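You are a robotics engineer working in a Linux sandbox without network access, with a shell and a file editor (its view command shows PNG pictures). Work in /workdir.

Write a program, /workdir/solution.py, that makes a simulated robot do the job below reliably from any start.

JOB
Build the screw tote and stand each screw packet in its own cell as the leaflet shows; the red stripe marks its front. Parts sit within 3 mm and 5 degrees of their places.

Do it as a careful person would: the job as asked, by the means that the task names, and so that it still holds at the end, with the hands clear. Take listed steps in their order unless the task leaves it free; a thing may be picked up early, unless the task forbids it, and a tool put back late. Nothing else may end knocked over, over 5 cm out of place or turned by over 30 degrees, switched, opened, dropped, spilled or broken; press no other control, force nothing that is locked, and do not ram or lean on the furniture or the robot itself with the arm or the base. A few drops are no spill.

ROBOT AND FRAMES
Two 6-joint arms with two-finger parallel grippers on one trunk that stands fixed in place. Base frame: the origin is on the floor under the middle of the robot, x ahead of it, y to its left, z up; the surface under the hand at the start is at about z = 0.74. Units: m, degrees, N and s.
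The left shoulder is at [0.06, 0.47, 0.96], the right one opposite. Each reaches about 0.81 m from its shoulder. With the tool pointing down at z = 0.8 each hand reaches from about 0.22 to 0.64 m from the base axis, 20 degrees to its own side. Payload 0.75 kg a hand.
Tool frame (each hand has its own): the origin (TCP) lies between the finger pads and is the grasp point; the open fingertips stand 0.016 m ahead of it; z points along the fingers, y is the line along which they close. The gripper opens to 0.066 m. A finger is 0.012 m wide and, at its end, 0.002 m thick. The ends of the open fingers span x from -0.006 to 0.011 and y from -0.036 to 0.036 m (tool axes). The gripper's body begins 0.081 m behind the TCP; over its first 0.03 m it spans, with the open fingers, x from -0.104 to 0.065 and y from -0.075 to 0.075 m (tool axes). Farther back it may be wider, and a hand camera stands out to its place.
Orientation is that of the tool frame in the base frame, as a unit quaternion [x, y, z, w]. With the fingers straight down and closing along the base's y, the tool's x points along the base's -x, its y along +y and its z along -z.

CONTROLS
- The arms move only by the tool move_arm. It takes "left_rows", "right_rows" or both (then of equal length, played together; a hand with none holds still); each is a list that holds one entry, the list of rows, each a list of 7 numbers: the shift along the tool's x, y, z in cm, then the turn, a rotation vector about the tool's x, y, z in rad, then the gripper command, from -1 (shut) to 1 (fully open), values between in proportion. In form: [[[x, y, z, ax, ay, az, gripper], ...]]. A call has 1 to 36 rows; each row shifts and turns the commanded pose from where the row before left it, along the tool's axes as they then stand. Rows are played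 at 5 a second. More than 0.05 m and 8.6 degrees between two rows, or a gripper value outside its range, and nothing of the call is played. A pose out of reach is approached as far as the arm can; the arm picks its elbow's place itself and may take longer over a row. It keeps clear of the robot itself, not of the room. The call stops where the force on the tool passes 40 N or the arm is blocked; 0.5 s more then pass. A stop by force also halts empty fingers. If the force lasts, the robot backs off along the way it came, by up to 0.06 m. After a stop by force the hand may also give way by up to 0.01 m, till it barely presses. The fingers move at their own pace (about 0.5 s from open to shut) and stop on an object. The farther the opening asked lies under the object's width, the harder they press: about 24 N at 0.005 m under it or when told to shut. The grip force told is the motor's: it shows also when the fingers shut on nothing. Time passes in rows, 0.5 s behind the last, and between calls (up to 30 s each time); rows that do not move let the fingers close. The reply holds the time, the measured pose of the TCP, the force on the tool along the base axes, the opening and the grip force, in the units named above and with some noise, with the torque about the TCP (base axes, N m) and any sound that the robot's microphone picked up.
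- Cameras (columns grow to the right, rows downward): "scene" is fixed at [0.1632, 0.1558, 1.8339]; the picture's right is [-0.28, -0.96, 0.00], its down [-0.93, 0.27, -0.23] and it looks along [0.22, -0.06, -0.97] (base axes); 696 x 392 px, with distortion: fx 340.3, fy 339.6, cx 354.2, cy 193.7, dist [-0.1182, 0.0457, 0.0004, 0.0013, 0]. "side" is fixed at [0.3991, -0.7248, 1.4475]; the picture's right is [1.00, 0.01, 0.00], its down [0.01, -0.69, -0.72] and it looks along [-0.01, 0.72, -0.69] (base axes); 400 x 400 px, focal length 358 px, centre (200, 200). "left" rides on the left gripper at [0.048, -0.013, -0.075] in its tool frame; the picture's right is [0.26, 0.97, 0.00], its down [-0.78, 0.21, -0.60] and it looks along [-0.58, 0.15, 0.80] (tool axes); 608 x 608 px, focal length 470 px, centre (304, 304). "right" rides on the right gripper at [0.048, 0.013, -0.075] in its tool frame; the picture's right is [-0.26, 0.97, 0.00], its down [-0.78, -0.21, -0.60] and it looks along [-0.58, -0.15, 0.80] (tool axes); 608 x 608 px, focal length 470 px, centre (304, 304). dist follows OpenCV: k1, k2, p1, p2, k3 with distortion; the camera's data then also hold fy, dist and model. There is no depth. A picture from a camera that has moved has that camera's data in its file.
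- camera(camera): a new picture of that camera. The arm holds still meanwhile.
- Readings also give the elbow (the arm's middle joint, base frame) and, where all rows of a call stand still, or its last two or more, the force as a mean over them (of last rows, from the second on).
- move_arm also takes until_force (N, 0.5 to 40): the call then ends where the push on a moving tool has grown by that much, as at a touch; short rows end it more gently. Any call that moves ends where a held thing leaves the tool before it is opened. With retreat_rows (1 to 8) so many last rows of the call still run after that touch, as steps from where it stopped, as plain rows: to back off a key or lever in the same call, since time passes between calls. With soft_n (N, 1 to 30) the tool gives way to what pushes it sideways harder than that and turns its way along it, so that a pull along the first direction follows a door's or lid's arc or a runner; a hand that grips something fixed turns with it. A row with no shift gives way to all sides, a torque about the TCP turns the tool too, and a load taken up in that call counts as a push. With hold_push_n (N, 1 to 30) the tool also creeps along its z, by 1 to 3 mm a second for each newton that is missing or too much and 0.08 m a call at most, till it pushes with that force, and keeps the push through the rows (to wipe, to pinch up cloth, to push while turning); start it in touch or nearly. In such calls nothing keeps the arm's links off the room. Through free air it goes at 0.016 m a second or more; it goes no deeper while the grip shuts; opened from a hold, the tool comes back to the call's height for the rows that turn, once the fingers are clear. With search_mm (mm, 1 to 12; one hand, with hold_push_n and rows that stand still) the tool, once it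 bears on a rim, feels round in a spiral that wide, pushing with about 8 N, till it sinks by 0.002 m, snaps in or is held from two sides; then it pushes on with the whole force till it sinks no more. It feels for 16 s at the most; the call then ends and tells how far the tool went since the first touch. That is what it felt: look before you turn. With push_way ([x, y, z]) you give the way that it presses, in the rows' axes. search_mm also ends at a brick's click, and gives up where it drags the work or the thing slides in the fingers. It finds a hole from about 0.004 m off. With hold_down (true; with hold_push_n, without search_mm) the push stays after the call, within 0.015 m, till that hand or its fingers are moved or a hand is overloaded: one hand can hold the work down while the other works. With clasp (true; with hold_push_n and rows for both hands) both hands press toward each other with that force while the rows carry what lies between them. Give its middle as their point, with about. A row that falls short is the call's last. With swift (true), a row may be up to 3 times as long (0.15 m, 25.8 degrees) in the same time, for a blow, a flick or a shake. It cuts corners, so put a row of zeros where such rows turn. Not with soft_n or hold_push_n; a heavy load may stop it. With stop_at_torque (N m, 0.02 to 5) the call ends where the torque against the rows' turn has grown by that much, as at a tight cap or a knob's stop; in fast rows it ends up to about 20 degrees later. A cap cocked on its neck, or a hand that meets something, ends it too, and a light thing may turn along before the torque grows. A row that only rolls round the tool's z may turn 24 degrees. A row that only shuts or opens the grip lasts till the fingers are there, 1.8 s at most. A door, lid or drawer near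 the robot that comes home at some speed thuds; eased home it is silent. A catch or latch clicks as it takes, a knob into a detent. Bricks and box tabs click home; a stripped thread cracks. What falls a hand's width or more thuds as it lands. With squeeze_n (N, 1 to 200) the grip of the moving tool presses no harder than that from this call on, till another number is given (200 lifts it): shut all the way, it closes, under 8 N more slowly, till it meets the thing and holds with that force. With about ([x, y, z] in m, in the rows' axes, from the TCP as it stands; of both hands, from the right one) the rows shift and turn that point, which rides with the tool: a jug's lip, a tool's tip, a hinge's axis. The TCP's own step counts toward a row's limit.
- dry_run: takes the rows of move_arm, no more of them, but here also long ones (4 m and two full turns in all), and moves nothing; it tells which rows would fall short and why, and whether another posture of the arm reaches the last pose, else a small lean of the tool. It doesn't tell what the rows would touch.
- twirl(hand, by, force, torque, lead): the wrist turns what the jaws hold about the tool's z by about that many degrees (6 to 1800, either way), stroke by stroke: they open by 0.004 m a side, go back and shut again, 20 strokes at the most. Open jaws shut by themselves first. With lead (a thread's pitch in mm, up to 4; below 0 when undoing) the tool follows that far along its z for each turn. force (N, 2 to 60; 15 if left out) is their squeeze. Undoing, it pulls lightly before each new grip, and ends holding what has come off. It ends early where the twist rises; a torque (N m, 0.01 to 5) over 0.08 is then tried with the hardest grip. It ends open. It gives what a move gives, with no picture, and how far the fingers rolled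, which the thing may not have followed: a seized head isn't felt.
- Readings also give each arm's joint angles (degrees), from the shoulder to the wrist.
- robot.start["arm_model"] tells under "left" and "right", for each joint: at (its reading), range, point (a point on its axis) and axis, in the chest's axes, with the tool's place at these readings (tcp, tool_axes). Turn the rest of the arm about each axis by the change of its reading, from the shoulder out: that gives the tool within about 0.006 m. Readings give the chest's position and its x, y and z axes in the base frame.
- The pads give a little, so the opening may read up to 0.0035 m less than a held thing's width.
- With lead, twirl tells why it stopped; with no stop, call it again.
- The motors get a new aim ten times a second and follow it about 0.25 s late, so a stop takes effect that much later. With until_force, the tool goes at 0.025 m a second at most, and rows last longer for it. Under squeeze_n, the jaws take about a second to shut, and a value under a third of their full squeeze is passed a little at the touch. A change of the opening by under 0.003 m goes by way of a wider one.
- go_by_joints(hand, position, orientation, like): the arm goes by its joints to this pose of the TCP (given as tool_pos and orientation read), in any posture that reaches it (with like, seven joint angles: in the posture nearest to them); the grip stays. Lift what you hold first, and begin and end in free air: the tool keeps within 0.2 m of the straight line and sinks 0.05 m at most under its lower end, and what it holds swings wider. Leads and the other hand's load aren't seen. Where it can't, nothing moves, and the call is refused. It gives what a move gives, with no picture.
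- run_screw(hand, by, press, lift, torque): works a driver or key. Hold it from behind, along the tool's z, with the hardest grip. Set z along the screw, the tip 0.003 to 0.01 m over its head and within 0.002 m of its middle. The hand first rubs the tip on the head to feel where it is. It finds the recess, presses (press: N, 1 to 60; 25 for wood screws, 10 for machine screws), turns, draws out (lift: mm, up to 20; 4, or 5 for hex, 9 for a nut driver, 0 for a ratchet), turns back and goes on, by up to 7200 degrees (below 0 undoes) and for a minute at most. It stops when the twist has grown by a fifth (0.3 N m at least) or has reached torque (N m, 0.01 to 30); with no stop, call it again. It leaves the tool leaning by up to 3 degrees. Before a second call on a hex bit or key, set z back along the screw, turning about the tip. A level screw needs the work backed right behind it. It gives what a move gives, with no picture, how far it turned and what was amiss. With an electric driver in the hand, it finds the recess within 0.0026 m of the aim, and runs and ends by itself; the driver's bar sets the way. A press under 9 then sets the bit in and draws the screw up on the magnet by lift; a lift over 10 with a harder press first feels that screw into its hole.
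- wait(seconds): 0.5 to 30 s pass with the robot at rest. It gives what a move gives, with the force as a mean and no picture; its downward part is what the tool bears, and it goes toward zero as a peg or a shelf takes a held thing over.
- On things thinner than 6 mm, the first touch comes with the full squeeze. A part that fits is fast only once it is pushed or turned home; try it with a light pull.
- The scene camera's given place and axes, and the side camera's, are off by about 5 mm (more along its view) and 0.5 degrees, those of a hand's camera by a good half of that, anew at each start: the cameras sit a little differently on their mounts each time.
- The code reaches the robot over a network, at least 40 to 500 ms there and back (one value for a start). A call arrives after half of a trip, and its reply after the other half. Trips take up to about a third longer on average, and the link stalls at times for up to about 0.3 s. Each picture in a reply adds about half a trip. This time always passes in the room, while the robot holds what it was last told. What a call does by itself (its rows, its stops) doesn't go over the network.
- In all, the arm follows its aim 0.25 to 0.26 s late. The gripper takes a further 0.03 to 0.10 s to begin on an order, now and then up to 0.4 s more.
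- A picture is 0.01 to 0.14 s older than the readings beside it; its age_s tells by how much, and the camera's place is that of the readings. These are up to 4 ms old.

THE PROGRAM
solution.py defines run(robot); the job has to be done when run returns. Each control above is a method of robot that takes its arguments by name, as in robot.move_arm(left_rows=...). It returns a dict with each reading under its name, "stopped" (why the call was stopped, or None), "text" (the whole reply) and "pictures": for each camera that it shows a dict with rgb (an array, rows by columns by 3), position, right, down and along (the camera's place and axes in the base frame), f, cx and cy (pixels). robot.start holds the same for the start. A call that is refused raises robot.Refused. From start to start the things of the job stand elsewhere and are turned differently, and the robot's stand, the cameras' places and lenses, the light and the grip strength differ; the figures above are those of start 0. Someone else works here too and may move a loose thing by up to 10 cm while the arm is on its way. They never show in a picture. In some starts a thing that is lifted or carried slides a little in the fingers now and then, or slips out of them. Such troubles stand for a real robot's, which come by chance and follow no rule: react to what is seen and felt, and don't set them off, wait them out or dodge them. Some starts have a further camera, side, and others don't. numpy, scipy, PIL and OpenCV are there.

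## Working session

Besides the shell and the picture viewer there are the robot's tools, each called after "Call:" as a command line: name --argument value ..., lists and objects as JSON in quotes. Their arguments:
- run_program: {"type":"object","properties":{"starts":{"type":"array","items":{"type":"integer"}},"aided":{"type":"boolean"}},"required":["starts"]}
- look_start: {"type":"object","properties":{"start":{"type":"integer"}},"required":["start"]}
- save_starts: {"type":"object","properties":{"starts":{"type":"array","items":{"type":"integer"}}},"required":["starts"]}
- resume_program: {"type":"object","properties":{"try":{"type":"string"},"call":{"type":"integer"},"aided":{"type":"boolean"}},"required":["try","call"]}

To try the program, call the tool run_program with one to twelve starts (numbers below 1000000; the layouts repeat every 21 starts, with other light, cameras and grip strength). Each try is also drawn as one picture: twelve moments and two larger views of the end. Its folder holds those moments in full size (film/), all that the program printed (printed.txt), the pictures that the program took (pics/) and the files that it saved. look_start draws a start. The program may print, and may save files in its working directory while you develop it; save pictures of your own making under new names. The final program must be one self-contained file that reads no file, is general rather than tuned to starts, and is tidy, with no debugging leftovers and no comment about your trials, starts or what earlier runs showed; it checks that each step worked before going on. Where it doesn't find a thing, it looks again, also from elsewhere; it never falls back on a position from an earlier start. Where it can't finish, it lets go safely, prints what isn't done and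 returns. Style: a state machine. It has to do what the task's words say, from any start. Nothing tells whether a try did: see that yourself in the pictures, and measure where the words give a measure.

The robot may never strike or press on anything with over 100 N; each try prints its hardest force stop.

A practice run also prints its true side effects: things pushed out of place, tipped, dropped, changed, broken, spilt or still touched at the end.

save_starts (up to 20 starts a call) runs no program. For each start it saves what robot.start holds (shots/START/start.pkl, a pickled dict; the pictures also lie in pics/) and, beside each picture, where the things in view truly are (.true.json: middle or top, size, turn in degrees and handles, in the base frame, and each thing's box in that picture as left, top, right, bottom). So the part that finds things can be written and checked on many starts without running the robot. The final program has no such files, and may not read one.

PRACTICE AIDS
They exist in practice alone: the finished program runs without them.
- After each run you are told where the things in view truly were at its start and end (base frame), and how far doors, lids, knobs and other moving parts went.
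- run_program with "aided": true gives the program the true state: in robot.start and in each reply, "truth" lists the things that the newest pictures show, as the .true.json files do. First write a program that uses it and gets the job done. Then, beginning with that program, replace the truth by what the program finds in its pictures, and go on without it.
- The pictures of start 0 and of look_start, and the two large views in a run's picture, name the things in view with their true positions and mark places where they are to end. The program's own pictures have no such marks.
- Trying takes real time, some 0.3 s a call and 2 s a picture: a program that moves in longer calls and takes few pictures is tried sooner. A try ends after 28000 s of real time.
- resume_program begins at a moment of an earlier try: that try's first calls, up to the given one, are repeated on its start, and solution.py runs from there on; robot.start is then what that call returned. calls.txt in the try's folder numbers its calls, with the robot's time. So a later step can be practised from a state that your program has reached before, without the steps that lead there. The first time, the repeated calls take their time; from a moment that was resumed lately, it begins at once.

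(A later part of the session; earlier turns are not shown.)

```bash
cd /workdir && cat src/f_room.py src/x_draw.py src/y_log.py ed.py dev.py
```

```text
# ---------------------------------------------------------------------------------------------
# The room: finding the things and keeping track of them
# ---------------------------------------------------------------------------------------------

WORK_AREA = np.array([[.17, -.75], [.86, .8]])
BASE_PLATE = (Shape('plate', 'wood').box(200, 620, -100, 0), shift([-.03, 0, .835]))
PEDESTAL = Shape('pedestal', 'wood').box(75, 75, -130, -20)
TABLE, LEAFLET_WIDTH = (.73, 1.3), .42
LEAFLET = functools.reduce(lambda shape, rise: shape.box(220, 100, rise, rise + 50, y=97 + .25 * rise, painted=False),
                           range(0, 300, 50), Shape('leaflet', 'wood'))
GOOD_FIT = .6      # the share of a thing's edge points that must lie on edges in the picture


class Room:
    def __init__(self, robot):
        self.robot, self.belief = robot, Belief()
        self.arms = left, right = [Arm(robot, self.belief, side) for side in ('left', 'right')]
        left.other, right.other = right, left
        self.overhead = Frame(self.belief, None, camera_pose(robot.start['pictures']['scene']), spread((5, 5, 10), .5))
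        self.floor, self.rack, self.holder = (Thing(self.belief, shape) for shape in (FLOOR, RACK, HOLDER))
        self.boards = [Thing(self.belief, shape) for shape, _ in RACK_SLOTS]
        self.small = [Thing(self.belief, shape) for shape in (*PACKETS.values(), RAIL, RAIL, POST, POST, POST, POST)]
        self.things = [self.floor, self.rack, self.holder, *self.boards, *self.small]
        self.table = np.array([[.35, -.4], [.75, .5]])      # two corners of what is known to be table
        self.leaflet = None     # its shape and pose
        self.phantoms = []      # shapes and poses that a look from close by has disproved
        for board, (_, slot) in zip(self.boards, RACK_SLOTS):
            board.reset(self.rack, slot, spread((.5, .15, .1), .12))

    @property
    def present(self):
        return [thing for thing in self.things if thing.found]

    def family(self, root):
        return [root] + [thing for thing in self.things if thing.parent is root]

    def solids(self, without=()):
        fixed = [BASE_PLATE] + [(PEDESTAL, shift(arm.shoulder)) for arm in self.arms]
        return Solids(fixed + [self.leaflet] * bool(self.leaflet) +
                      [(thing.shape, thing.pose) for thing in self.present if thing not in without])

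    def inside_table(self, points):
        """How far the points lie inside the table's outline."""
        return np.minimum(points[..., :2] - self.table[0], self.table[1] - points[..., :2]).min(-1)

    def view(self, picture, frame):
        view = View(picture, frame)
        for arm in self.arms:
            own = frame is arm.camera
            margin = int(7 + 4 * arm.camera.doubt(arm.tool)[:3].max() / MM) if own else 1 + 3 * bool(frame.parent)
            for side, levels in itertools.product((-1, 1), itertools.pairwise(FINGER[:, 0])):
                corners = np.vstack([finger_section(z, side, arm.width) for z in levels])
                view.cover(carry(arm.tool.pose, corners), margin)
            if not own:
                middles, radii = arm.balls(arm.joints, arm.width)
                view.cover_balls(middles[radii > .012], radii[radii > .012])
        points = grid(np.arange(.2, .85, .015), np.arange(-.6, .7, .015), [TABLE_Z])
        points = points[(self.inside_table(points) > .01) & view.shows(view.pixels(points))]
        points = points[some(len(points), 500)]
        view.balance(points[~self.solids().hide(frame.pose[:3, 3], points)])
        return view

    def overview(self):
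        return self.view(self.robot.camera(camera='scene')['pictures']['scene'], self.overhead)

    def look(self, *arms):
        pictures = [arm.photograph() for arm in arms]
        return [self.view(picture, arm.camera) for picture, arm in zip(pictures, arms)]

    def map_table(self, view):
        """Finds the table's rims and the leaflet's foot in the overhead picture."""
        def step(points, way, low, high):
            ahead, behind = view.pixels(points + way), view.pixels(points - way)
            bright, dark = (np.clip(view.image[view.index(pixels)][..., 2], low, high) for pixels in (ahead, behind))
            return np.mean(np.clip(bright - dark, -.08, .08) * view.shows(ahead) * view.shows(behind), axis=-1)

        xs, ys = np.arange(.19, .42, .004), np.arange(-.2, .3, .004)
        front = xs[step(xs[:, None, None] * X + grid([0], np.arange(-.4, .5, .01), [TABLE_Z]), .006 * X, .1, .45).argmax()]
        rims = ys[:, None, None] * Y + grid(front + np.arange(.03, .68, .01), [0], [TABLE_Z])
        middle = ys[sum(step(rims + side * TABLE[1] / 2 * Y, -side * .006 * Y, .1, .45) for side in (-1, 1)).argmax()]
        self.table = np.array([[front, middle - TABLE[1] / 2], [front + TABLE[0], middle + TABLE[1] / 2]])

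        def rate(poses, blur):
            foot = carry(poses, grid(np.linspace(-1, 1, 60) * LEAFLET_WIDTH / 2, [0], [0]))
            return sum(step(foot, way * poses[:, None, :3, 1], .56, .7) for way in (blur, blur, .02, .05)) / 4

        def shake(poses, blur):
            return poses @ motion(RANDOM.normal(size=(len(poses), 6)) * blur * [2, .5, 0, 0, 0, 3])

        places = grid(front + np.arange(.25, .65, .02), middle + np.arange(-.3, .3, .04), np.arange(-20, 21, 5) * DEG)
        guesses = shift(places * [1, 1, 0] + TABLE_Z * Z) @ about(2, places[:, 2] - math.pi / 2)
        pose, score = anneal(guesses, rate, shake, (.025, .015, .01, .006, .004), 750)
        if score < .03:
            raise Trouble('the leaflet is not in view')
        self.leaflet = LEAFLET, pose

    def taken(self, view, without):
        """The pixels that show known things."""
        mask = np.zeros_like(view.covered)
        known = [(thing.shape, thing.pose) for thing in self.present if thing not in without]
        for shape, pose in known + self.phantoms * (view.frame is self.overhead):
            for corners in carry(pose, shape.corners).reshape(-1, 8, 3):
                view.cover(corners, 1, mask)
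        return mask

    def looks(self, view, thing):
        """The shape of a thing with all that sits on it."""
        group = self.family(thing)
        if len(group) == 1:
            return thing.shape
        whole, inward = Shape(thing.shape.kind, 'wood'), inverse(thing.pose)
        eye = carry(inward, view.frame.pose[:3, 3]) if thing.found or thing.astray else Z
        for part in group:
            others = Solids((other.shape, inward @ other.pose) for other in group if other is not part)
            whole.add(part.shape, inward @ part.pose, functools.partial(others.hide, eye))
        return whole

    def spot(self, view, shape, taken, attitude, level=TABLE_Z, near=None, count=2500):
        """The best pose of a shape that rests on a level, anywhere or near a point, and its score."""
        free = (view.tint(shape.tint) & ((taken | view.covered) == 0)).astype(np.uint8)
        depth = cv2.distanceTransform(free, cv2.DIST_L2, 3)
        pixels = np.argwhere(depth > 1.2)
        if len(pixels) < 4:
            return IDENTITY, 0
        pixels = pixels[RANDOM.integers(len(pixels), size=20000)]
        points = view.ground(pixels[:, ::-1], level - rotate(attitude, shape.corners - shape.middle)[:, 2].min())
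        keep = self.inside_table(points) > .008 if near is None else norm((points - near)[:, :2], axis=1) < shape.size
        keep &= (points[:, :2] > WORK_AREA[0]).all(1) & (points[:, :2] < WORK_AREA[1]).all(1)
        chosen = np.flatnonzero(keep)[:2 * count]
        chosen = chosen[~Solids([self.leaflet]).hide(view.frame.pose[:3, 3], points[chosen])]
        if not len(chosen):
            return IDENTITY, 0
        chosen = np.resize(chosen, count)
        guesses = shape.resting(about(2, RANDOM.uniform(0, 2 * math.pi, count)) @ attitude, points[chosen], level)
        return view.search(shape, guesses, taken)

    def sight(self, view, thing, near=None):
        """The best pose of a thing on the table, in the holder or in the rack, and its score."""
        shape, taken = self.looks(view, thing), self.taken(view, self.family(thing))
        options = [self.spot(view, shape, taken, attitude, near=near)
                   for attitude in (shape.attitudes if thing.astray else [IDENTITY])]
        for host, places in ((self.holder, HOLDER_SLOTS), (self.rack, RACK_SLOTS)):
            poses = [host.pose @ local for kind, local in places if kind is shape and host.found]
            poses = [pose for pose in poses if near is None or norm((pose[:3, 3] - near)[:2]) < .6 * shape.size]
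            if poses:
                options.append(view.search(shape, np.array(poses), self.taken(view, [thing, host]), count=200))
        return max(options, key=lambda option: option[1])

    def adopt(self, view, thing, pose):
        """Believes that the thing is where the picture shows it."""
        pose = thing.shape.nearest(pose, thing.pose)
        thing.reset(None, pose, spread(.1, .1))
        thing.loosen(spread((40, 40, 0), (0, 0, 20)), shift(thing.middle))
        pixel = norm(pose[:3, 3] - view.frame.pose[:3, 3]) / view.focal[0]
        error = 1.2 * pixel + MM
        thing.pin(view.frame, pose, [error, error, 1, 1, 1, 2 * error / thing.shape.size], shift(thing.middle))
        thing.found, thing.checked = True, False
        thing.facing[:] = 0

    def discover(self, view, thing):
        """Looks for a thing whose place is not known."""
        pose, thing.score = self.sight(view, thing)
        if thing.score > .4:
            self.adopt(view, thing, pose)
            for board in self.family(thing)[1:]:
                board.found = board.checked = True
        return thing.found

    def lose(self, thing):
        self.phantoms += [(thing.shape, thing.pose)] * (thing.parent is None and thing not in (self.floor, self.rack))
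        thing.attach(None)
        thing.found, thing.checked, thing.astray = False, False, True

    def review(self):
        """Looks from overhead whether the loose things are still where they were."""
        view = self.overview()
        for thing in self.present:
            if thing.parent is None and len(self.family(thing)) == 1 and thing is not self.rack:
                shown, tinted = view.painted(thing, self.solids([thing]))
                if shown > .8 and tinted < .3:
                    thing.checked = False
                    self.discover(view, thing)

    def examine(self, view, thing):
        """Settles from close by how a thing stands that has been seen from afar."""
        pose, score = self.sight(view, thing, thing.middle)
        if score > .3:
            self.adopt(view, thing, pose)
            thing.checked = self.follow(view, [thing]).quality > GOOD_FIT
        return thing.checked

    def follow(self, view, things, slacks=()):
        """Fits things to a picture, allowing ever larger moves of the first if they do not fit well."""
        fit, cov = Fit(view, things, self.present), self.belief.cov
        for slack in slacks:
            if fit.quality < .85:
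                self.belief.cov = cov.copy()
                things[0].loosen(*slack)
                wider = Fit(view, things, self.present)
                if wider.merit > max(fit.merit + .1, GOOD_FIT):
                    fit, cov = wider, self.belief.cov
                self.belief.cov = cov
        if fit.quality > GOOD_FIT:
            fit.accept()
            if view.frame.parent:
                self.vote(view, things[0])
        return fit

    def vote(self, view, thing):
        """Gathers evidence of which way a post's grooves face, or which end of a packet bears the label."""
        facings = np.array(thing.shape.facings)
        if len(facings) == 1:
            return
        solids, eye = Solids.of(self.present), view.frame.pose[:3, 3]
        marks = np.zeros(len(facings))
        for i, pose in enumerate(thing.pose @ facings):
            side = rotate(pose, Y) @ unit(eye - thing.middle)
            if thing.shape is POST:
                marks[i] = view.groove(pose, solids)
            elif abs(side) > .25:
                points = carry(pose, grid(range(-20, 21, 4), [math.copysign(21, side)], range(11, 18, 2)) * MM)
                pixels = view.pixels(points)
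                at = view.index(pixels[view.shows(pixels) & ~solids.hide(eye, points)])
                marks[i] = (1 - 2.0 * view.tint(thing.shape.tint)[at]).sum() / 25
        thing.facing += marks + np.roll(marks, -1) if thing.shape is POST else marks
        best = thing.facing.argmax()
        if best:
            thing.relabel(facings[best])
            thing.facing = np.roll(thing.facing, -best)

    def confirm(self, view, thing):
        """Whether a hand's picture shows the thing about where it is believed to be."""
        if thing.checked or thing.shape.size > .06:
            thing.loosen(spread(.3, .3))
            slacks = [(spread((size, size, .1), (.1, .1, size / thing.shape.size / 15)), shift(thing.middle)) for size in (2, 8)]
            thing.checked = self.follow(view, self.family(thing), slacks).quality > GOOD_FIT
        return thing.checked or thing.parent is None and self.examine(view, thing)

    def rest(self, thing):
        """Believes that a thing has come to rest on the table."""
        pose, flat = thing.pose, level(thing.pose)
        pose = thing.shape.resting(about(2, heading(pose @ inverse(flat))) @ flat, thing.middle)
        thing.reset(None, pose, spread(.1, .1))
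        thing.loosen(spread((2, 2, 0), (0, 0, 2)), shift(thing.middle))

    def track(self, view, without=()):
        """Updates all that shows well in a hand's picture."""
        eye = view.frame.pose[:3, 3]
        for thing in self.present:
            if thing.parent is None and thing not in without and norm(thing.middle - eye) < .3 + 2 * thing.shape.size:
                group = self.family(thing)
                shown, _ = view.painted(thing, Solids.of(t for t in self.present if t not in group))
                if thing in (self.floor, self.rack):
                    if shown > .15:
                        thing.checked |= self.follow(view, group).quality > GOOD_FIT
                elif shown > .6 and thing.checked:
                    self.follow(view, [thing])
                elif shown > .9 and view.frame.doubt()[3:].max() < .7 * DEG:
                    self.examine(view, thing)
import pickle,io,zlib
def draw(view,things,scale=1,focus=None):
    im=np.clip(view.image[...,::-1].clip(0)**.8*255,0,255).astype(np.uint8)
    im=cv2.resize(im,None,fx=scale,fy=scale,interpolation=cv2.INTER_CUBIC)
    cs,_=cv2.findContours(cv2.resize(view.covered,None,fx=scale,fy=scale,interpolation=0),cv2.RETR_LIST,cv2.CHAIN_APPROX_SIMPLE);cv2.drawContours(im,cs,-1,(255,128,0),1)
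    so=Solids.of(things)
    for t in (focus or things):
        ch=view.visible(t.shape,t.pose,so)
        if not len(ch): continue
        p,n,_,_=view.outline(t.shape,t.pose,ch);u=view.project(p);d,f=view.trace(u,n,2)[:2]
        for a,b,c in zip(u,d,f): cv2.circle(im,tuple((((a+.5)*scale-.5)*16).astype(int)),14,(0,255,0) if c and abs(b)<.9 else (255,0,255),-1,cv2.LINE_AA,4)
    return im
class _P(pickle.Pickler):
    def persistent_id(s,o):
        if isinstance(o,(Shape,type)):
            for k,v in globals().items():
                if v is o and k!='Rotation': return k
            for k,v in PACKETS.items():
                if v is o: return 'P'+':'+k
        if o is s.robot: return 'robot'
class _U(pickle.Unpickler):
    def persistent_load(s,k): return s.robot if k=='robot' else PACKETS[k[2:]] if k[:2]=='P:' else globals()[k]
def freeze(o,robot):
    f=io.BytesIO();p=_P(f);p.robot=robot;p.dump(o);return zlib.compress(f.getvalue(),1)
def thaw(b,robot=None):
    u=_U(io.BytesIO(zlib.decompress(b)));u.robot=robot;return u.load()
Arm.claims=[];Arm.lesson=None
Job.sites=None;Job.floor_near=False
import time as _t,traceback as _tb,os as _os
np.set_printoptions(linewidth=200,suppress=True,precision=2)
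class DEV: n=1;t=0;job=None;f=None;pic=0;moves=[];stop=None;truth=None;robot=None;views=[];t0=_t.time();resume=None;exp=None
def log(*a):
    if DEV.f is None: DEV.f=open('log.txt','w')
    print(f'[{DEV.n} {DEV.t:.0f}]',*a,file=DEV.f,flush=True)
def six(v): return np.r_[v[:3]/MM,v[3:]/DEG].round(2)
def flush():
    for name,v,room,pic in DEV.views:
        cv2.imwrite(f'o{name}.jpg',draw(v,room.present),[1,88])
    DEV.views.clear()
class Proxy:
    def __init__(s,r): s.r=r;s.start=r.start;s.Refused=r.Refused
    def __getattr__(s,k):
        def f(**kw):
            if k!='camera': flush()
            r=getattr(s.r,k)(**kw);DEV.n+=1;DEV.t=r.get('time_s',DEV.t)
            if k=='camera': r['pictures'][kw['camera']].update(n=DEV.n,truth=r.get('truth'))
            else:
                DEV.last=r;odd={a:b for a,b in r.items() if not a.startswith(('left_','right_','chest','text','time_s','pictures','truth')) and b and 'joints allow' not in a and a!='stops so far'}
                if odd: log('REPLY',odd,r['text'][:300].replace('\n',' | ') if r['stopped'] else '')
            return r
        return f
def wrap(cls,name):
    def deco(fn):
        old=getattr(cls,name);new=lambda s,*a,**k:fn(old,s,*a,**k);new.__name__=name;setattr(cls,name,new)
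    return deco
@wrap(Room,'view')
def _(old,s,pic,frame):
    v=old(s,pic,frame);v.n=pic.get('n',0);DEV.views.append((f'{v.n:04d}',v,s,pic))
    s2=s.belief.cov;s.belief.cov=s2.astype(np.float32) if 0 else s2
    open(f'v{v.n:04d}.snap','wb').write(freeze((s,frame,{k:x for k,x in pic.items() if k!='rgb'}),DEV.robot));return v
@wrap(Room,'follow')
def _(old,s,v,th,*a):
    b=inverse(v.frame.pose)@th[0].pose;f=old(s,v,th,*a)
    log(f'    fit@{v.n} {th[0].name} n{f.count} q{f.quality:.2f} z{f.state@f.state:.0f}',six(offset(b,inverse(v.frame.pose)@th[0].pose)).round(1));return f
@wrap(Room,'sight')
def _(old,s,v,th,*a):
    r=old(s,v,th,*a);log(f'    sight@{v.n} {th.name} {r[1]:.2f}',r[0][:3,3]/MM);return r
@wrap(Arm,'follow')
def _(old,s,path,*a,**k):
    q=s.joints;c,way=s.commands(path);r=old(s,path,*a,**k);DEV.moves.append((s.side,DEV.n,q,path[-1],c[-1],way,s.joints,s.held and s.held.name,len(path),path[-1]-(path[-2] if len(path)>1 else q)))
    log(f'      move {s.side} rows{len(path)} to',(s.tool.pose[:3,3]/MM).round(1),'err',((s.tool.pose-s.tool_at(path[-1]))[:3,3]/MM).round(1),'dq',(s.joints-path[-1])/DEG,'w',s.width);return r
@wrap(Planner,'carry')
def _(old,s,th,*a,**k):
    t=_t.process_time();m=old(s,th,*a,**k);ln=lambda p:round(math.degrees(math.acos(np.clip(-(p@m.grasp)[2,2],-1,1))))
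    log(f'  PLAN {th.name} {m.arm.side} from',(th.middle/MM).round(),'to',(m.target[:3,3]/MM).round(),'lean',ln(th.pose),ln(m.target),'at',(carry(m.grasp,PINCH)/MM).round(),'w',m.width,'final',m.final,s.note,f'{_t.process_time()-t:.1f}s');return m
@wrap(Insertion,'look')
def _(old,s,*a):
    r=old(s,*a);log('  ERR',s.thing.name,r,six(s.error),'sd',six(s.thing.doubt(s.floor)));return r
def _state(name):
    @wrap(Job,name)
    def _(old,s):
        log('STATE',name,s.thing and s.thing.name,f'real {_t.time()-DEV.t0:.0f} cpu {_t.process_time():.0f}');open(f's{DEV.n:04d}_{name}.snap','wb').write(freeze(s,DEV.robot))
        if name in('choose','tidy') and s.thing and s.thing.seat: log('  SEATED',s.thing.name,six(offset(s.thing.seat.local,s.thing.local)))
        if DEV.stop and DEV.stop(s,name): raise KeyboardInterrupt
        try: return old(s)
        except (Trouble,DEV.robot.Refused) as e: log('TROUBLE',e,[f.name for f in _tb.extract_tb(e.__traceback__) if f.name not in('_','<lambda>')]);raise
for _n in [k for k,v in vars(Job).items() if callable(v) and v.__code__.co_argcount==1 and k not in('run','floor_way','headway','decide','after_setback') and k[0]!='_']: _state(_n)
def run(robot):
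    DEV.robot=robot=Proxy(robot)
    try:
        if DEV.resume:
            import base64;job=thaw(base64.b64decode(DEV.resume),robot)
        else: job=Job(robot)
        DEV.job=job
        DEV.exp(job) if DEV.exp else job.run()
    except KeyboardInterrupt: pass
    except Exception as e: log('CRASH',repr(e),[f'{f.name}:{f.line}' for f in _tb.extract_tb(e.__traceback__) if f.name not in('_','<lambda>','run')][-3:]);print('CRASH',repr(e))
    flush();pickle.dump(DEV.moves,open('moves.pkl','wb'));log('END',f'real {_t.time()-DEV.t0:.0f}')
print=lambda *a,_p=print:None if a[0].startswith('Setback') else _p(*a)
def sub(f,*pairs):
    p=[g for g in __import__('glob').glob(f'/workdir/src/{f}_*.py')][0];s=open(p).read()
    for a,b in zip(pairs[::2],pairs[1::2]):
        if isinstance(a,tuple):
            assert s.count(a[0])==1,(s.count(a[0]),a[0]);i=s.index(a[0]);j=s.index(a[1],i+1) if a[1] else len(s);s=s[:i]+b+s[j:]
        else:
            assert s.count(a)==1,(s.count(a),a);s=s.replace(a,b)
    open(p,'w').write(s)
"""offline helpers: from dev import *"""
import glob,pickle,json,sys,time,types
import numpy as np,cv2
from mont import mont
def source(dev=False): return '\n\n'.join(open(f).read() for f in sorted(glob.glob('/workdir/src/[a-w]_*.py')))
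S=types.ModuleType('sol');sys.modules['sol']=S
open('/tmp/sol.py','w').write(source()+'\n\n'+open('/workdir/src/x_draw.py').read());exec(compile(open('/tmp/sol.py').read(),'/tmp/sol.py','exec'),S.__dict__)
globals().update({k:v for k,v in S.__dict__.items() if not k.startswith('__')})
np.set_printoptions(linewidth=200,suppress=True,precision=2)
class Fake:
    class Refused(Exception): pass
    def __init__(s,start): s.start=start
import os
def picfile(run,n):
    """the picture taken by log call n"""
    calls=[l.split() for l in open(f'{run}/calls.txt')];k=sum(c[3]=='camera' for c in calls[:n-1+FIRST(run)])-sum(c[3]=='camera' for c in calls[:FIRST(run)])
    fs=sorted((f for f in glob.glob(f'{run}/pics/*.png') if not os.path.basename(f).startswith('000')),key=lambda f:int(os.path.basename(f).split('_')[0]))
    return fs[k-1]
def FIRST(run): return 0
def snap(run,n):
    if not run.startswith('runs'): run=glob.glob(f'/workdir/runs/{run}*')[0]
    room,frame,pic=thaw(open(f'{run}/v{n:04d}.snap','rb').read())
    vs=sorted(glob.glob(f'{run}/v*.snap'));k=vs.index(f'{run}/v{n:04d}.snap')
    fs=sorted((f for f in glob.glob(f'{run}/pics/*.png')),key=lambda f:int(os.path.basename(f).split('_')[0]))
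    pic['rgb']=cv2.imread(fs[k-len(vs)])[...,::-1].copy();return room,room.view(pic,frame)
def top(room,marks=(),name=None):
    im=np.full((560,1100,3),255,np.uint8);P=lambda p:np.c_[550-p[:,1]*700,660-p[:,0]*700].astype(np.int32)
    t=room.table;cv2.polylines(im,[cv2.convexHull(P(grid(t[:,0],t[:,1])))],True,(0,0,0))
    for a in room.arms:
        cv2.circle(im,tuple(map(int,P(a.shoulder[None])[0])),int(.595*700),(200,200,200))
        m,r=a.balls(a.joints,a.width)
        for c,k in zip(P(m),r): cv2.circle(im,tuple(map(int,c)),int(k*700),(230,230,230))
    C=dict(red=(0,0,255),orange=(0,128,255),yellow=(0,200,200),green=(0,160,0),blue=(255,0,0),purple=(200,0,160))
    for sh,po in [(t.shape,t.pose) for t in room.present]+[room.leaflet]:
        for c in carry(po,sh.corners).reshape(-1,8,3): cv2.polylines(im,[cv2.convexHull(P(c))],True,C.get(sh.tint,(40,70,110)),1,cv2.LINE_AA)
    for c in P(np.array(marks).reshape(-1,3)): cv2.circle(im,tuple(map(int,c)),2,(0,0,0),-1)
    if name: cv2.imwrite(name,im)
    return im
```

```bash
cd /workdir && cat src/g_plan.py
```

```text
# ---------------------------------------------------------------------------------------------
# Planning: grasps, places to set things down, paths and views
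# ---------------------------------------------------------------------------------------------

PINCH = FINGERTIP - 3 * MM * Z
STAND_OFF = .05
DOWN = about(1, math.pi)
TOOL_ATTITUDES = np.array([about(2, way) @ about(1, -lean) @ about(2, roll - way) @ DOWN
                           for lean in np.arange(0, 76, 15) * DEG for roll in np.arange(0, 360, 22.5) * DEG
                           for way in np.arange(0, 360 if lean else 1, 30) * DEG])
Grasps = collections.namedtuple('Grasps', 'poses widths costs')
Carry = collections.namedtuple('Carry', 'arm grasp width target final cant')
# Jaws that meet a thing a little askew reach farther.
CANTS = [(shift(PINCH) @ about(0, angle * DEG) @ shift(-PINCH), abs(angle) / 4) for angle in (0, -5, 5, -10, 10, -15, 15, -22, 22)]


@functools.cache
def grasps(shape):
    """All tool poses, in the shape's axes, that pinch it."""
    poses, widths, costs = [], [], []
    own = Solids([(shape, IDENTITY)])
    for (point, closing, width, cost), side in itertools.product(shape.pinches, (-1, 1)):
        square = shift(point)
        ahead = X if closing[2] else -Z
        square[:3, :3] = np.array([np.cross(side * closing, ahead), side * closing, ahead]).T
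        tools = square @ about(1, np.arange(0, 360, 15) * DEG) @ shift(-PINCH)
        balls = hand_balls(round(width + 2 * MM, 4))
        room = own.distance(carry(tools, balls[:, :3]).reshape(-1, 3)).reshape(len(tools), -1) - balls[:, 3]
        for tool in tools[(room.min(1) > 0) | (shape is FLOOR)]:
            poses.append(tool)
            widths.append(width)
            costs.append(cost)
    return Grasps(np.array(poses), np.array(widths), np.array(costs))


def shortfall(have, want):
    return np.maximum(1 - have / want, 0) ** 2


def opening(shape, width):
    """How wide the fingers come up to a thing."""
    return min(width + (4.5 if shape is FLOOR else 11) * MM, OPEN)


def release(shape, width):
    """How wide the fingers leave a thing that sits in the tote."""
    return width + (2 if shape.kind == 'packet' else 7) * MM


class Planner:
    def __init__(self, room):
        self.room = room
        self.whim = 0.0     # chance that is added to all costs, so that a retry goes another way

    @staticmethod
    def gap(arm, joints, width, solids):
        """How near the arm comes to the solids or the table, for each set of joint angles."""
        middles, radii = arm.balls(joints, width)
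        gaps = np.minimum(solids.distance(middles, .11), middles[..., 2] - TABLE_Z)
        if (middles[..., 2] - radii)[middles[..., 0] - radii < .21].min(initial=1) < .88:
            gaps = np.minimum(gaps, Solids([BASE_PLATE]).distance(arm.balls(joints, width, True)[0], .11) - .012)
        return (gaps - radii).min(-1)

    @staticmethod
    def apart(arm, joints):
        """How near the arm comes to the other one."""
        other, gaps = arm.other, []
        for told in (False, True):
            mine, my_radii = arm.balls(joints, max(arm.grip, arm.width), told)
            theirs, their_radii = other.balls(np.array([other.joints, *other.claims]), other.width, told)
            theirs, their_radii = np.concatenate(theirs), np.tile(their_radii, len(theirs))
            squares = dot(mine, mine)[..., None] + dot(theirs, theirs) - 2 * mine @ theirs.T
            gaps.append((np.sqrt(np.abs(squares)) - my_radii[:, None] - their_radii).min((-1, -2)))
        return np.min(gaps, 0)

    def clearance(self, arm, path, solids):
        gaps = np.minimum(self.gap(arm, path, max(arm.grip, arm.width), solids), self.apart(arm, path) - .025)
        if arm.held:
            shape = arm.held.shape
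            points = carry(arm.tool_at(path) @ arm.held.local, np.vstack([shape.corners, shape.edges[::3, 0]]))
            gaps = np.minimum(gaps, np.minimum(solids.distance(points), points[..., 2] - TABLE_Z).min(-1))
        return gaps

    @staticmethod
    def paced(arm, corners):
        """Joint angles, one set a row, that lead through the corners and ease in and out."""
        fine = np.concatenate([np.linspace(a, b, 12) for a, b in itertools.pairwise(corners)])
        poses = arm.tool_at(fine)
        steps = offset(poses[:-1], poses[1:])
        rows = np.r_[0, np.cumsum(np.maximum(norm(steps[:, :3], axis=1) / .04, norm(steps[:, 3:], axis=1) / .13) + 1e-9)]
        count = int(rows[-1]) + 3
        pace = np.minimum(np.minimum(np.arange(count), np.arange(count)[::-1]) + 1, 3)
        return np.array([np.interp(np.cumsum(pace) / pace.sum() * rows[-1], rows, column) for column in fine.T]).T

    def route(self, arm, goal):
        """A free path to these joint angles, or None."""
        solids = self.room.solids([arm.held])
        ends = np.array([arm.joints, goal])
        tools, end_gaps = arm.tool_at(ends), self.clearance(arm, ends, solids)
        margin = .018 + min(2 * arm.tool.doubt()[:3].max(), .02)

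        def via(pose):
            return np.clip(arm.solve(pose), LOWEST, HIGHEST)

        def detours():
            for a, b in sorted(itertools.product((0, .03, .06, .1, .15, .2), repeat=2), key=sum):
                yield [via(raised(tool, lift)) for tool, lift in zip(tools, (a, b)) if lift]
            for back, lift in itertools.product((.08, .15, .25), (.02, .08)):
                yield [via(shift(back * unit((arm.shoulder - tool[:3, 3]) * [1, 1, 0]) + lift * Z) @ tool) for tool in tools]
            for _ in range(80):
                first, last = (via(shift(RANDOM.uniform((-.07, -.07, .02), (.05, .07, .2))) @ tool) for tool in tools)
                yield [first, np.clip((first + last) / 2 + RANDOM.normal(0, .3, 6), LOWEST, HIGHEST), last]

        for detour in detours():
            path = self.paced(arm, [ends[0], *detour, goal])
            dense = np.concatenate([path, (path[1:] + path[:-1]) / 2])
            away = norm(arm.tool_at(dense)[:, None, :3, 3] - tools[:, :3, 3], axis=2)
            if (self.clearance(arm, dense, solids) > np.minimum((end_gaps + .15 * away).min(1) - 3 * MM, margin)).all():
                return path
        return None

    def viewpoint(self, arm, points, distance, dislike, solids):
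        """Joint angles from which the arm's camera sees the points, and their cost; dislike rates the direction of sight."""
        target = points.mean(0)
        ray = unit(rotate(arm.camera.local, np.array([0, -.2, 1])))
        poses, costs = [], []
        for stretch in (1, 1.2, 1.45, 1.8, 2.3):
            pose = shift(target) @ TOOL_ATTITUDES @ shift(-arm.camera.local[:3, 3] - ray * distance * stretch)
            poses.append(pose)
            costs.append(2 * (stretch - 1) + .5 * (1 + pose[:, 2, 2]) + dislike(rotate(pose, ray), pose))
        poses, costs = np.concatenate(poses), np.concatenate(costs)
        joints = arm.solve(poses)
        costs += self.whim * RANDOM.random(len(costs))
        costs = np.where(arm.leeway(joints) > 2 * DEG, costs + .15 * np.abs(joints - arm.joints).max(1), np.inf)
        obstacles, margin = self.room.solids(), .02 + min(3 * arm.tool.doubt()[:3].max(), .04)
        middles, radii = arm.other.balls(arm.other.joints, arm.other.width)
        best, least = None, np.inf
        for batch in np.array_split(np.argsort(costs), 80):
            batch = batch[costs[batch] < least]
            if not len(batch):
                break
            free = (self.apart(arm, joints[batch]) > .05) & (self.gap(arm, joints[batch], OPEN, obstacles) > margin)
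            for i in batch[free]:
                eye = (poses[i] @ arm.camera.local)[:3, 3]
                rays = points - eye
                nearest = eye + np.clip((middles - eye) @ rays.T / dot(rays, rays), 0, 1)[..., None] * rays
                hidden = (norm(nearest - middles[:, None], axis=2) < radii[:, None]).any(0)
                cost = costs[i] + 4 * np.mean(hidden | (solids or obstacles).hide(eye, points))
                if cost < least:
                    best, least = joints[i], cost
        return best, least

    def ease(self, shape, poses, cant=IDENTITY):
        """For each pose, the cost of each arm's grasps as far as the joints go: [pose, arm and grasp]."""
        hold = grasps(shape)._replace(poses=grasps(shape).poses @ cant)
        lean = np.arccos(np.clip(-poses[:, 2, :3] @ hold.poses[:, :3, 2].T, -1, 1))
        out = np.full((len(poses), 2, len(hold.poses)), np.inf)
        for side, arm in enumerate(self.room.arms):
            wrists = carry(poses, hold.poses[:, :3, 3] - HAND * hold.poses[:, :3, 2])
            which = np.nonzero((lean < 77 * DEG) & (norm(wrists - arm.shoulder, axis=2) < .615))
            joints = arm.solve(poses[which[0]] @ hold.poses[which[1]])
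            leeway = arm.leeway(joints)
            cost = hold.costs[which[1]] + shortfall(leeway, 12 * DEG)
            cost += (lean[which] / (38 * DEG)) ** 2 + (lean[which] / (54 * DEG)) ** 6
            out[which[0], side, which[1]] = np.where(leeway > DEG, cost, np.inf)
        return (out + self.whim * RANDOM.random(out.shape[1:])).reshape(len(poses), -1)

    def crowding(self, shape, pose, costs, solids, spread_to, rise=.025, cant=IDENTITY):
        """Adds to one pose's grasp costs what stands in the hand's way."""
        hold, costs, brush = grasps(shape), costs.reshape(2, -1).copy(), -.002 * (spread_to is release)
        for (side, arm), width in itertools.product(enumerate(self.room.arms), np.unique(hold.widths)):
            for step, lift, fingers, least in ((0, 0, spread_to(shape, width), brush), (0, rise, width, .001),
                                               (.02, 0, spread_to(shape, width), .001), (STAND_OFF, 0, width + .015, .004)):
                which = np.flatnonzero(np.isfinite(costs[side]) & (hold.widths == width))
                if len(which):
                    joints = arm.solve(raised(pose, lift) @ hold.poses[which] @ cant @ shift(-step * Z))
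                    gap = np.where(arm.leeway(joints) > -DEG, self.gap(arm, joints, fingers, solids), -1)
                    costs[side, which] += np.where(gap > least, shortfall(gap, .008) + 1500 * np.maximum(-gap, 0), np.inf)
                    costs[side, which] += 2 * bool(lift) * shortfall((joints - LOWEST)[:, 2], 22 * DEG)
        return costs.ravel()

    def remoteness(self, spots):
        """How far the spots lie beyond the reach of a hand that points down."""
        return np.maximum(np.min([norm(spots - arm.shoulder, axis=1) for arm in self.room.arms], 0) - .58, 0)

    def takes(self, thing, solids):
        """The cost of each grasp of a thing where it stands, the cant that goes with it, and its cost without one."""
        costs = []
        for cant, toll in CANTS[:7 if thing.shape in BOARDS else None]:
            ease, = self.ease(thing.shape, thing.pose[None], cant)
            costs.append(self.crowding(thing.shape, thing.pose, ease, solids, opening, cant=cant) + toll)
            if costs[0].min() < .5:
                break
        return np.min(costs, 0), [CANTS[i][0] for i in np.argmin(costs, 0)], costs[0]

    def places(self, thing, attitudes, reserved, prefer, count):
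        """Free poses on the table, on so many spots, and what speaks against each."""
        cell, shape = .01, thing.shape
        xs, ys = (np.arange(*span, cell) for span in WORK_AREA.T)
        cells = grid(xs, ys, [TABLE_Z + .015])
        free = np.minimum(self.room.solids([thing]).distance(cells), self.room.inside_table(cells) + .01)
        free = np.minimum(free, Solids(reserved).distance(cells) - .02).reshape(len(xs), len(ys)).astype(np.float32)
        spots = cells[free.ravel() > .035][::3]
        if not len(spots):
            raise Trouble('there is no free spot on the table')
        turns = (about(2, np.arange(0, 360, 30) * DEG)[:, None] @ np.array(attitudes)).reshape(-1, 4, 4)
        outline = rotate(turns, shape.edges[some(len(shape.edges), 40), 0] - shape.middle)
        outline = np.concatenate([outline, rotate(turns, shape.corners - shape.middle)], 1)
        gaps = sample(free, (((spots[:, None, None] + outline)[..., :2] - WORK_AREA[0]) / cell)[..., ::-1]).min(2)
        costs = np.where(gaps > .025, prefer(spots)[:, None] + 2 * np.maximum(1 - gaps / .055, 0), np.inf)
        chosen = []
        for i in np.argsort(costs.min(1)):
            if len(chosen) < count and norm(spots[chosen] - spots[i], axis=1).min(initial=1) > .055:
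                chosen.append(i)
        spot, way = np.nonzero(np.isfinite(costs[chosen]))
        return shape.resting(turns[way], spots[chosen][spot]), costs[chosen][spot, way]

    def carry(self, thing, goals, goal_costs=0, rise=None, reserved=(), direct=False):
        """The first move of the cheapest way to bring a thing to one of the goals, which are seats
        in the tote if they are entered from a rise. Unless direct, it may lead to a place for a new grasp."""
        shape, solids = thing.shape, self.room.solids([thing])
        poses = np.concatenate([[thing.pose], goals])
        costs, tolls = self.ease(shape, poses), np.r_[np.inf, np.broadcast_to(goal_costs, len(goals))]
        costs[0], cants, square = self.takes(thing, solids)
        checked, staged, strict = {0}, False, rise is not None and shape not in BOARDS
        while True:
            ends = slice(1, 1 + len(goals))
            steps = (1 if rise is None else 1.5) * costs[ends] + tolls[ends, None]
            layers = [(steps.min(0), steps.argmin(0) + 1, None)]
            for _ in range(2 * staged):
                onward = costs + layers[-1][0]
                steps = costs + (tolls + onward.min(1))[:, None]
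                steps[:ends.stop] = np.inf
                layers.append((steps.min(0), steps.argmin(0), onward.argmin(1)))
            totals = np.array([costs[0] + layer[0] for layer in layers])
            if strict:     # only a thin thing rights itself between canted jaws
                totals[0] = square + layers[0][0]
            depth, first = np.unravel_index(totals.argmin(), totals.shape)
            if totals.min() > 5 and not (staged or direct):
                attitudes = [level(goals[0]), level(thing.pose)]
                attitudes = attitudes[:1 + (attitudes[0][2, :3] @ attitudes[1][2, :3] < .9)]
                more, toll = self.places(thing, attitudes, reserved, lambda spots: (
                    2 * norm(spots - goals[:, :3, 3].mean(0), axis=1) + 2 * self.remoteness(spots)), 36)
                poses, tolls, staged = np.concatenate([poses, more]), np.r_[tolls, toll + 3.5], True
                costs = np.concatenate([costs, self.ease(shape, more)])
                continue
            if not np.isfinite(totals.min()):
                raise Trouble(f'no way is found to move the {thing.name}')
            stops, grasp = [0], first
            for _, where, next_grasp in layers[depth::-1]:
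                stops.append(where[grasp])
                grasp = None if next_grasp is None else next_grasp[stops[-1]]
            if checked.issuperset(stops):
                hold = grasps(shape)
                side, index = divmod(first, len(hold.poses))
                self.note = (round(totals.min(), 1), depth)
                cant = cants[first] if depth or not strict else IDENTITY
                move = Carry(self.room.arms[side], hold.poses[index], hold.widths[index], poses[stops[1]], depth == 0, cant)
                if shape in BOARDS or np.allclose(cant, IDENTITY):
                    return move
                ease = np.where(np.arange(len(square)) == first, self.ease(shape, move.target[None], cant)[0], np.inf)
                if self.crowding(shape, move.target, ease, solids, opening, cant=cant)[first] < costs[stops[1], first] + 1:
                    return move._replace(grasp=move.grasp @ cant, cant=IDENTITY)
                costs[stops[1], first] = np.inf
            for i in set(stops) - checked:
                seat = rise is not None and ends.start <= i < ends.stop
                costs[i] = self.crowding(shape, poses[i], costs[i], solids, *((release, rise) if seat else (opening,)))
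                checked.add(i)

    def aside(self, move):
        """A move that sets the held thing down on a free spot, as it now lies in the fingers."""
        arm, thing = move.arm, move.arm.held
        attitudes = [level(move.target), level(thing.pose)]
        poses, costs = self.places(thing, attitudes, (), lambda spots: 3 * np.abs(norm(spots - arm.shoulder, axis=1) - .5), 30)
        tools = poses @ inverse(thing.local)
        joints = arm.solve(tools)
        able = (arm.leeway(joints) > 4 * DEG) & (self.gap(arm, joints, OPEN, self.room.solids([thing])) > 0)
        if not able.any():
            raise Trouble(f'there is no place to set the {thing.name} down')
        costs += 3 * tools[:, 2, 2] + self.whim * RANDOM.random(len(costs))
        return move._replace(target=poses[np.where(able, costs, np.inf).argmin()], final=False)


def level(pose):
    """The turn that keeps the same face of a thing up, laid square to the room."""
    up = np.round(pose[2, :3] / np.abs(pose[2, :3]).max() * .5001)
    out = IDENTITY.copy()
    out[:3, :3] = [np.roll(up, 1), np.cross(up, np.roll(up, 1)), up]
    return out
```

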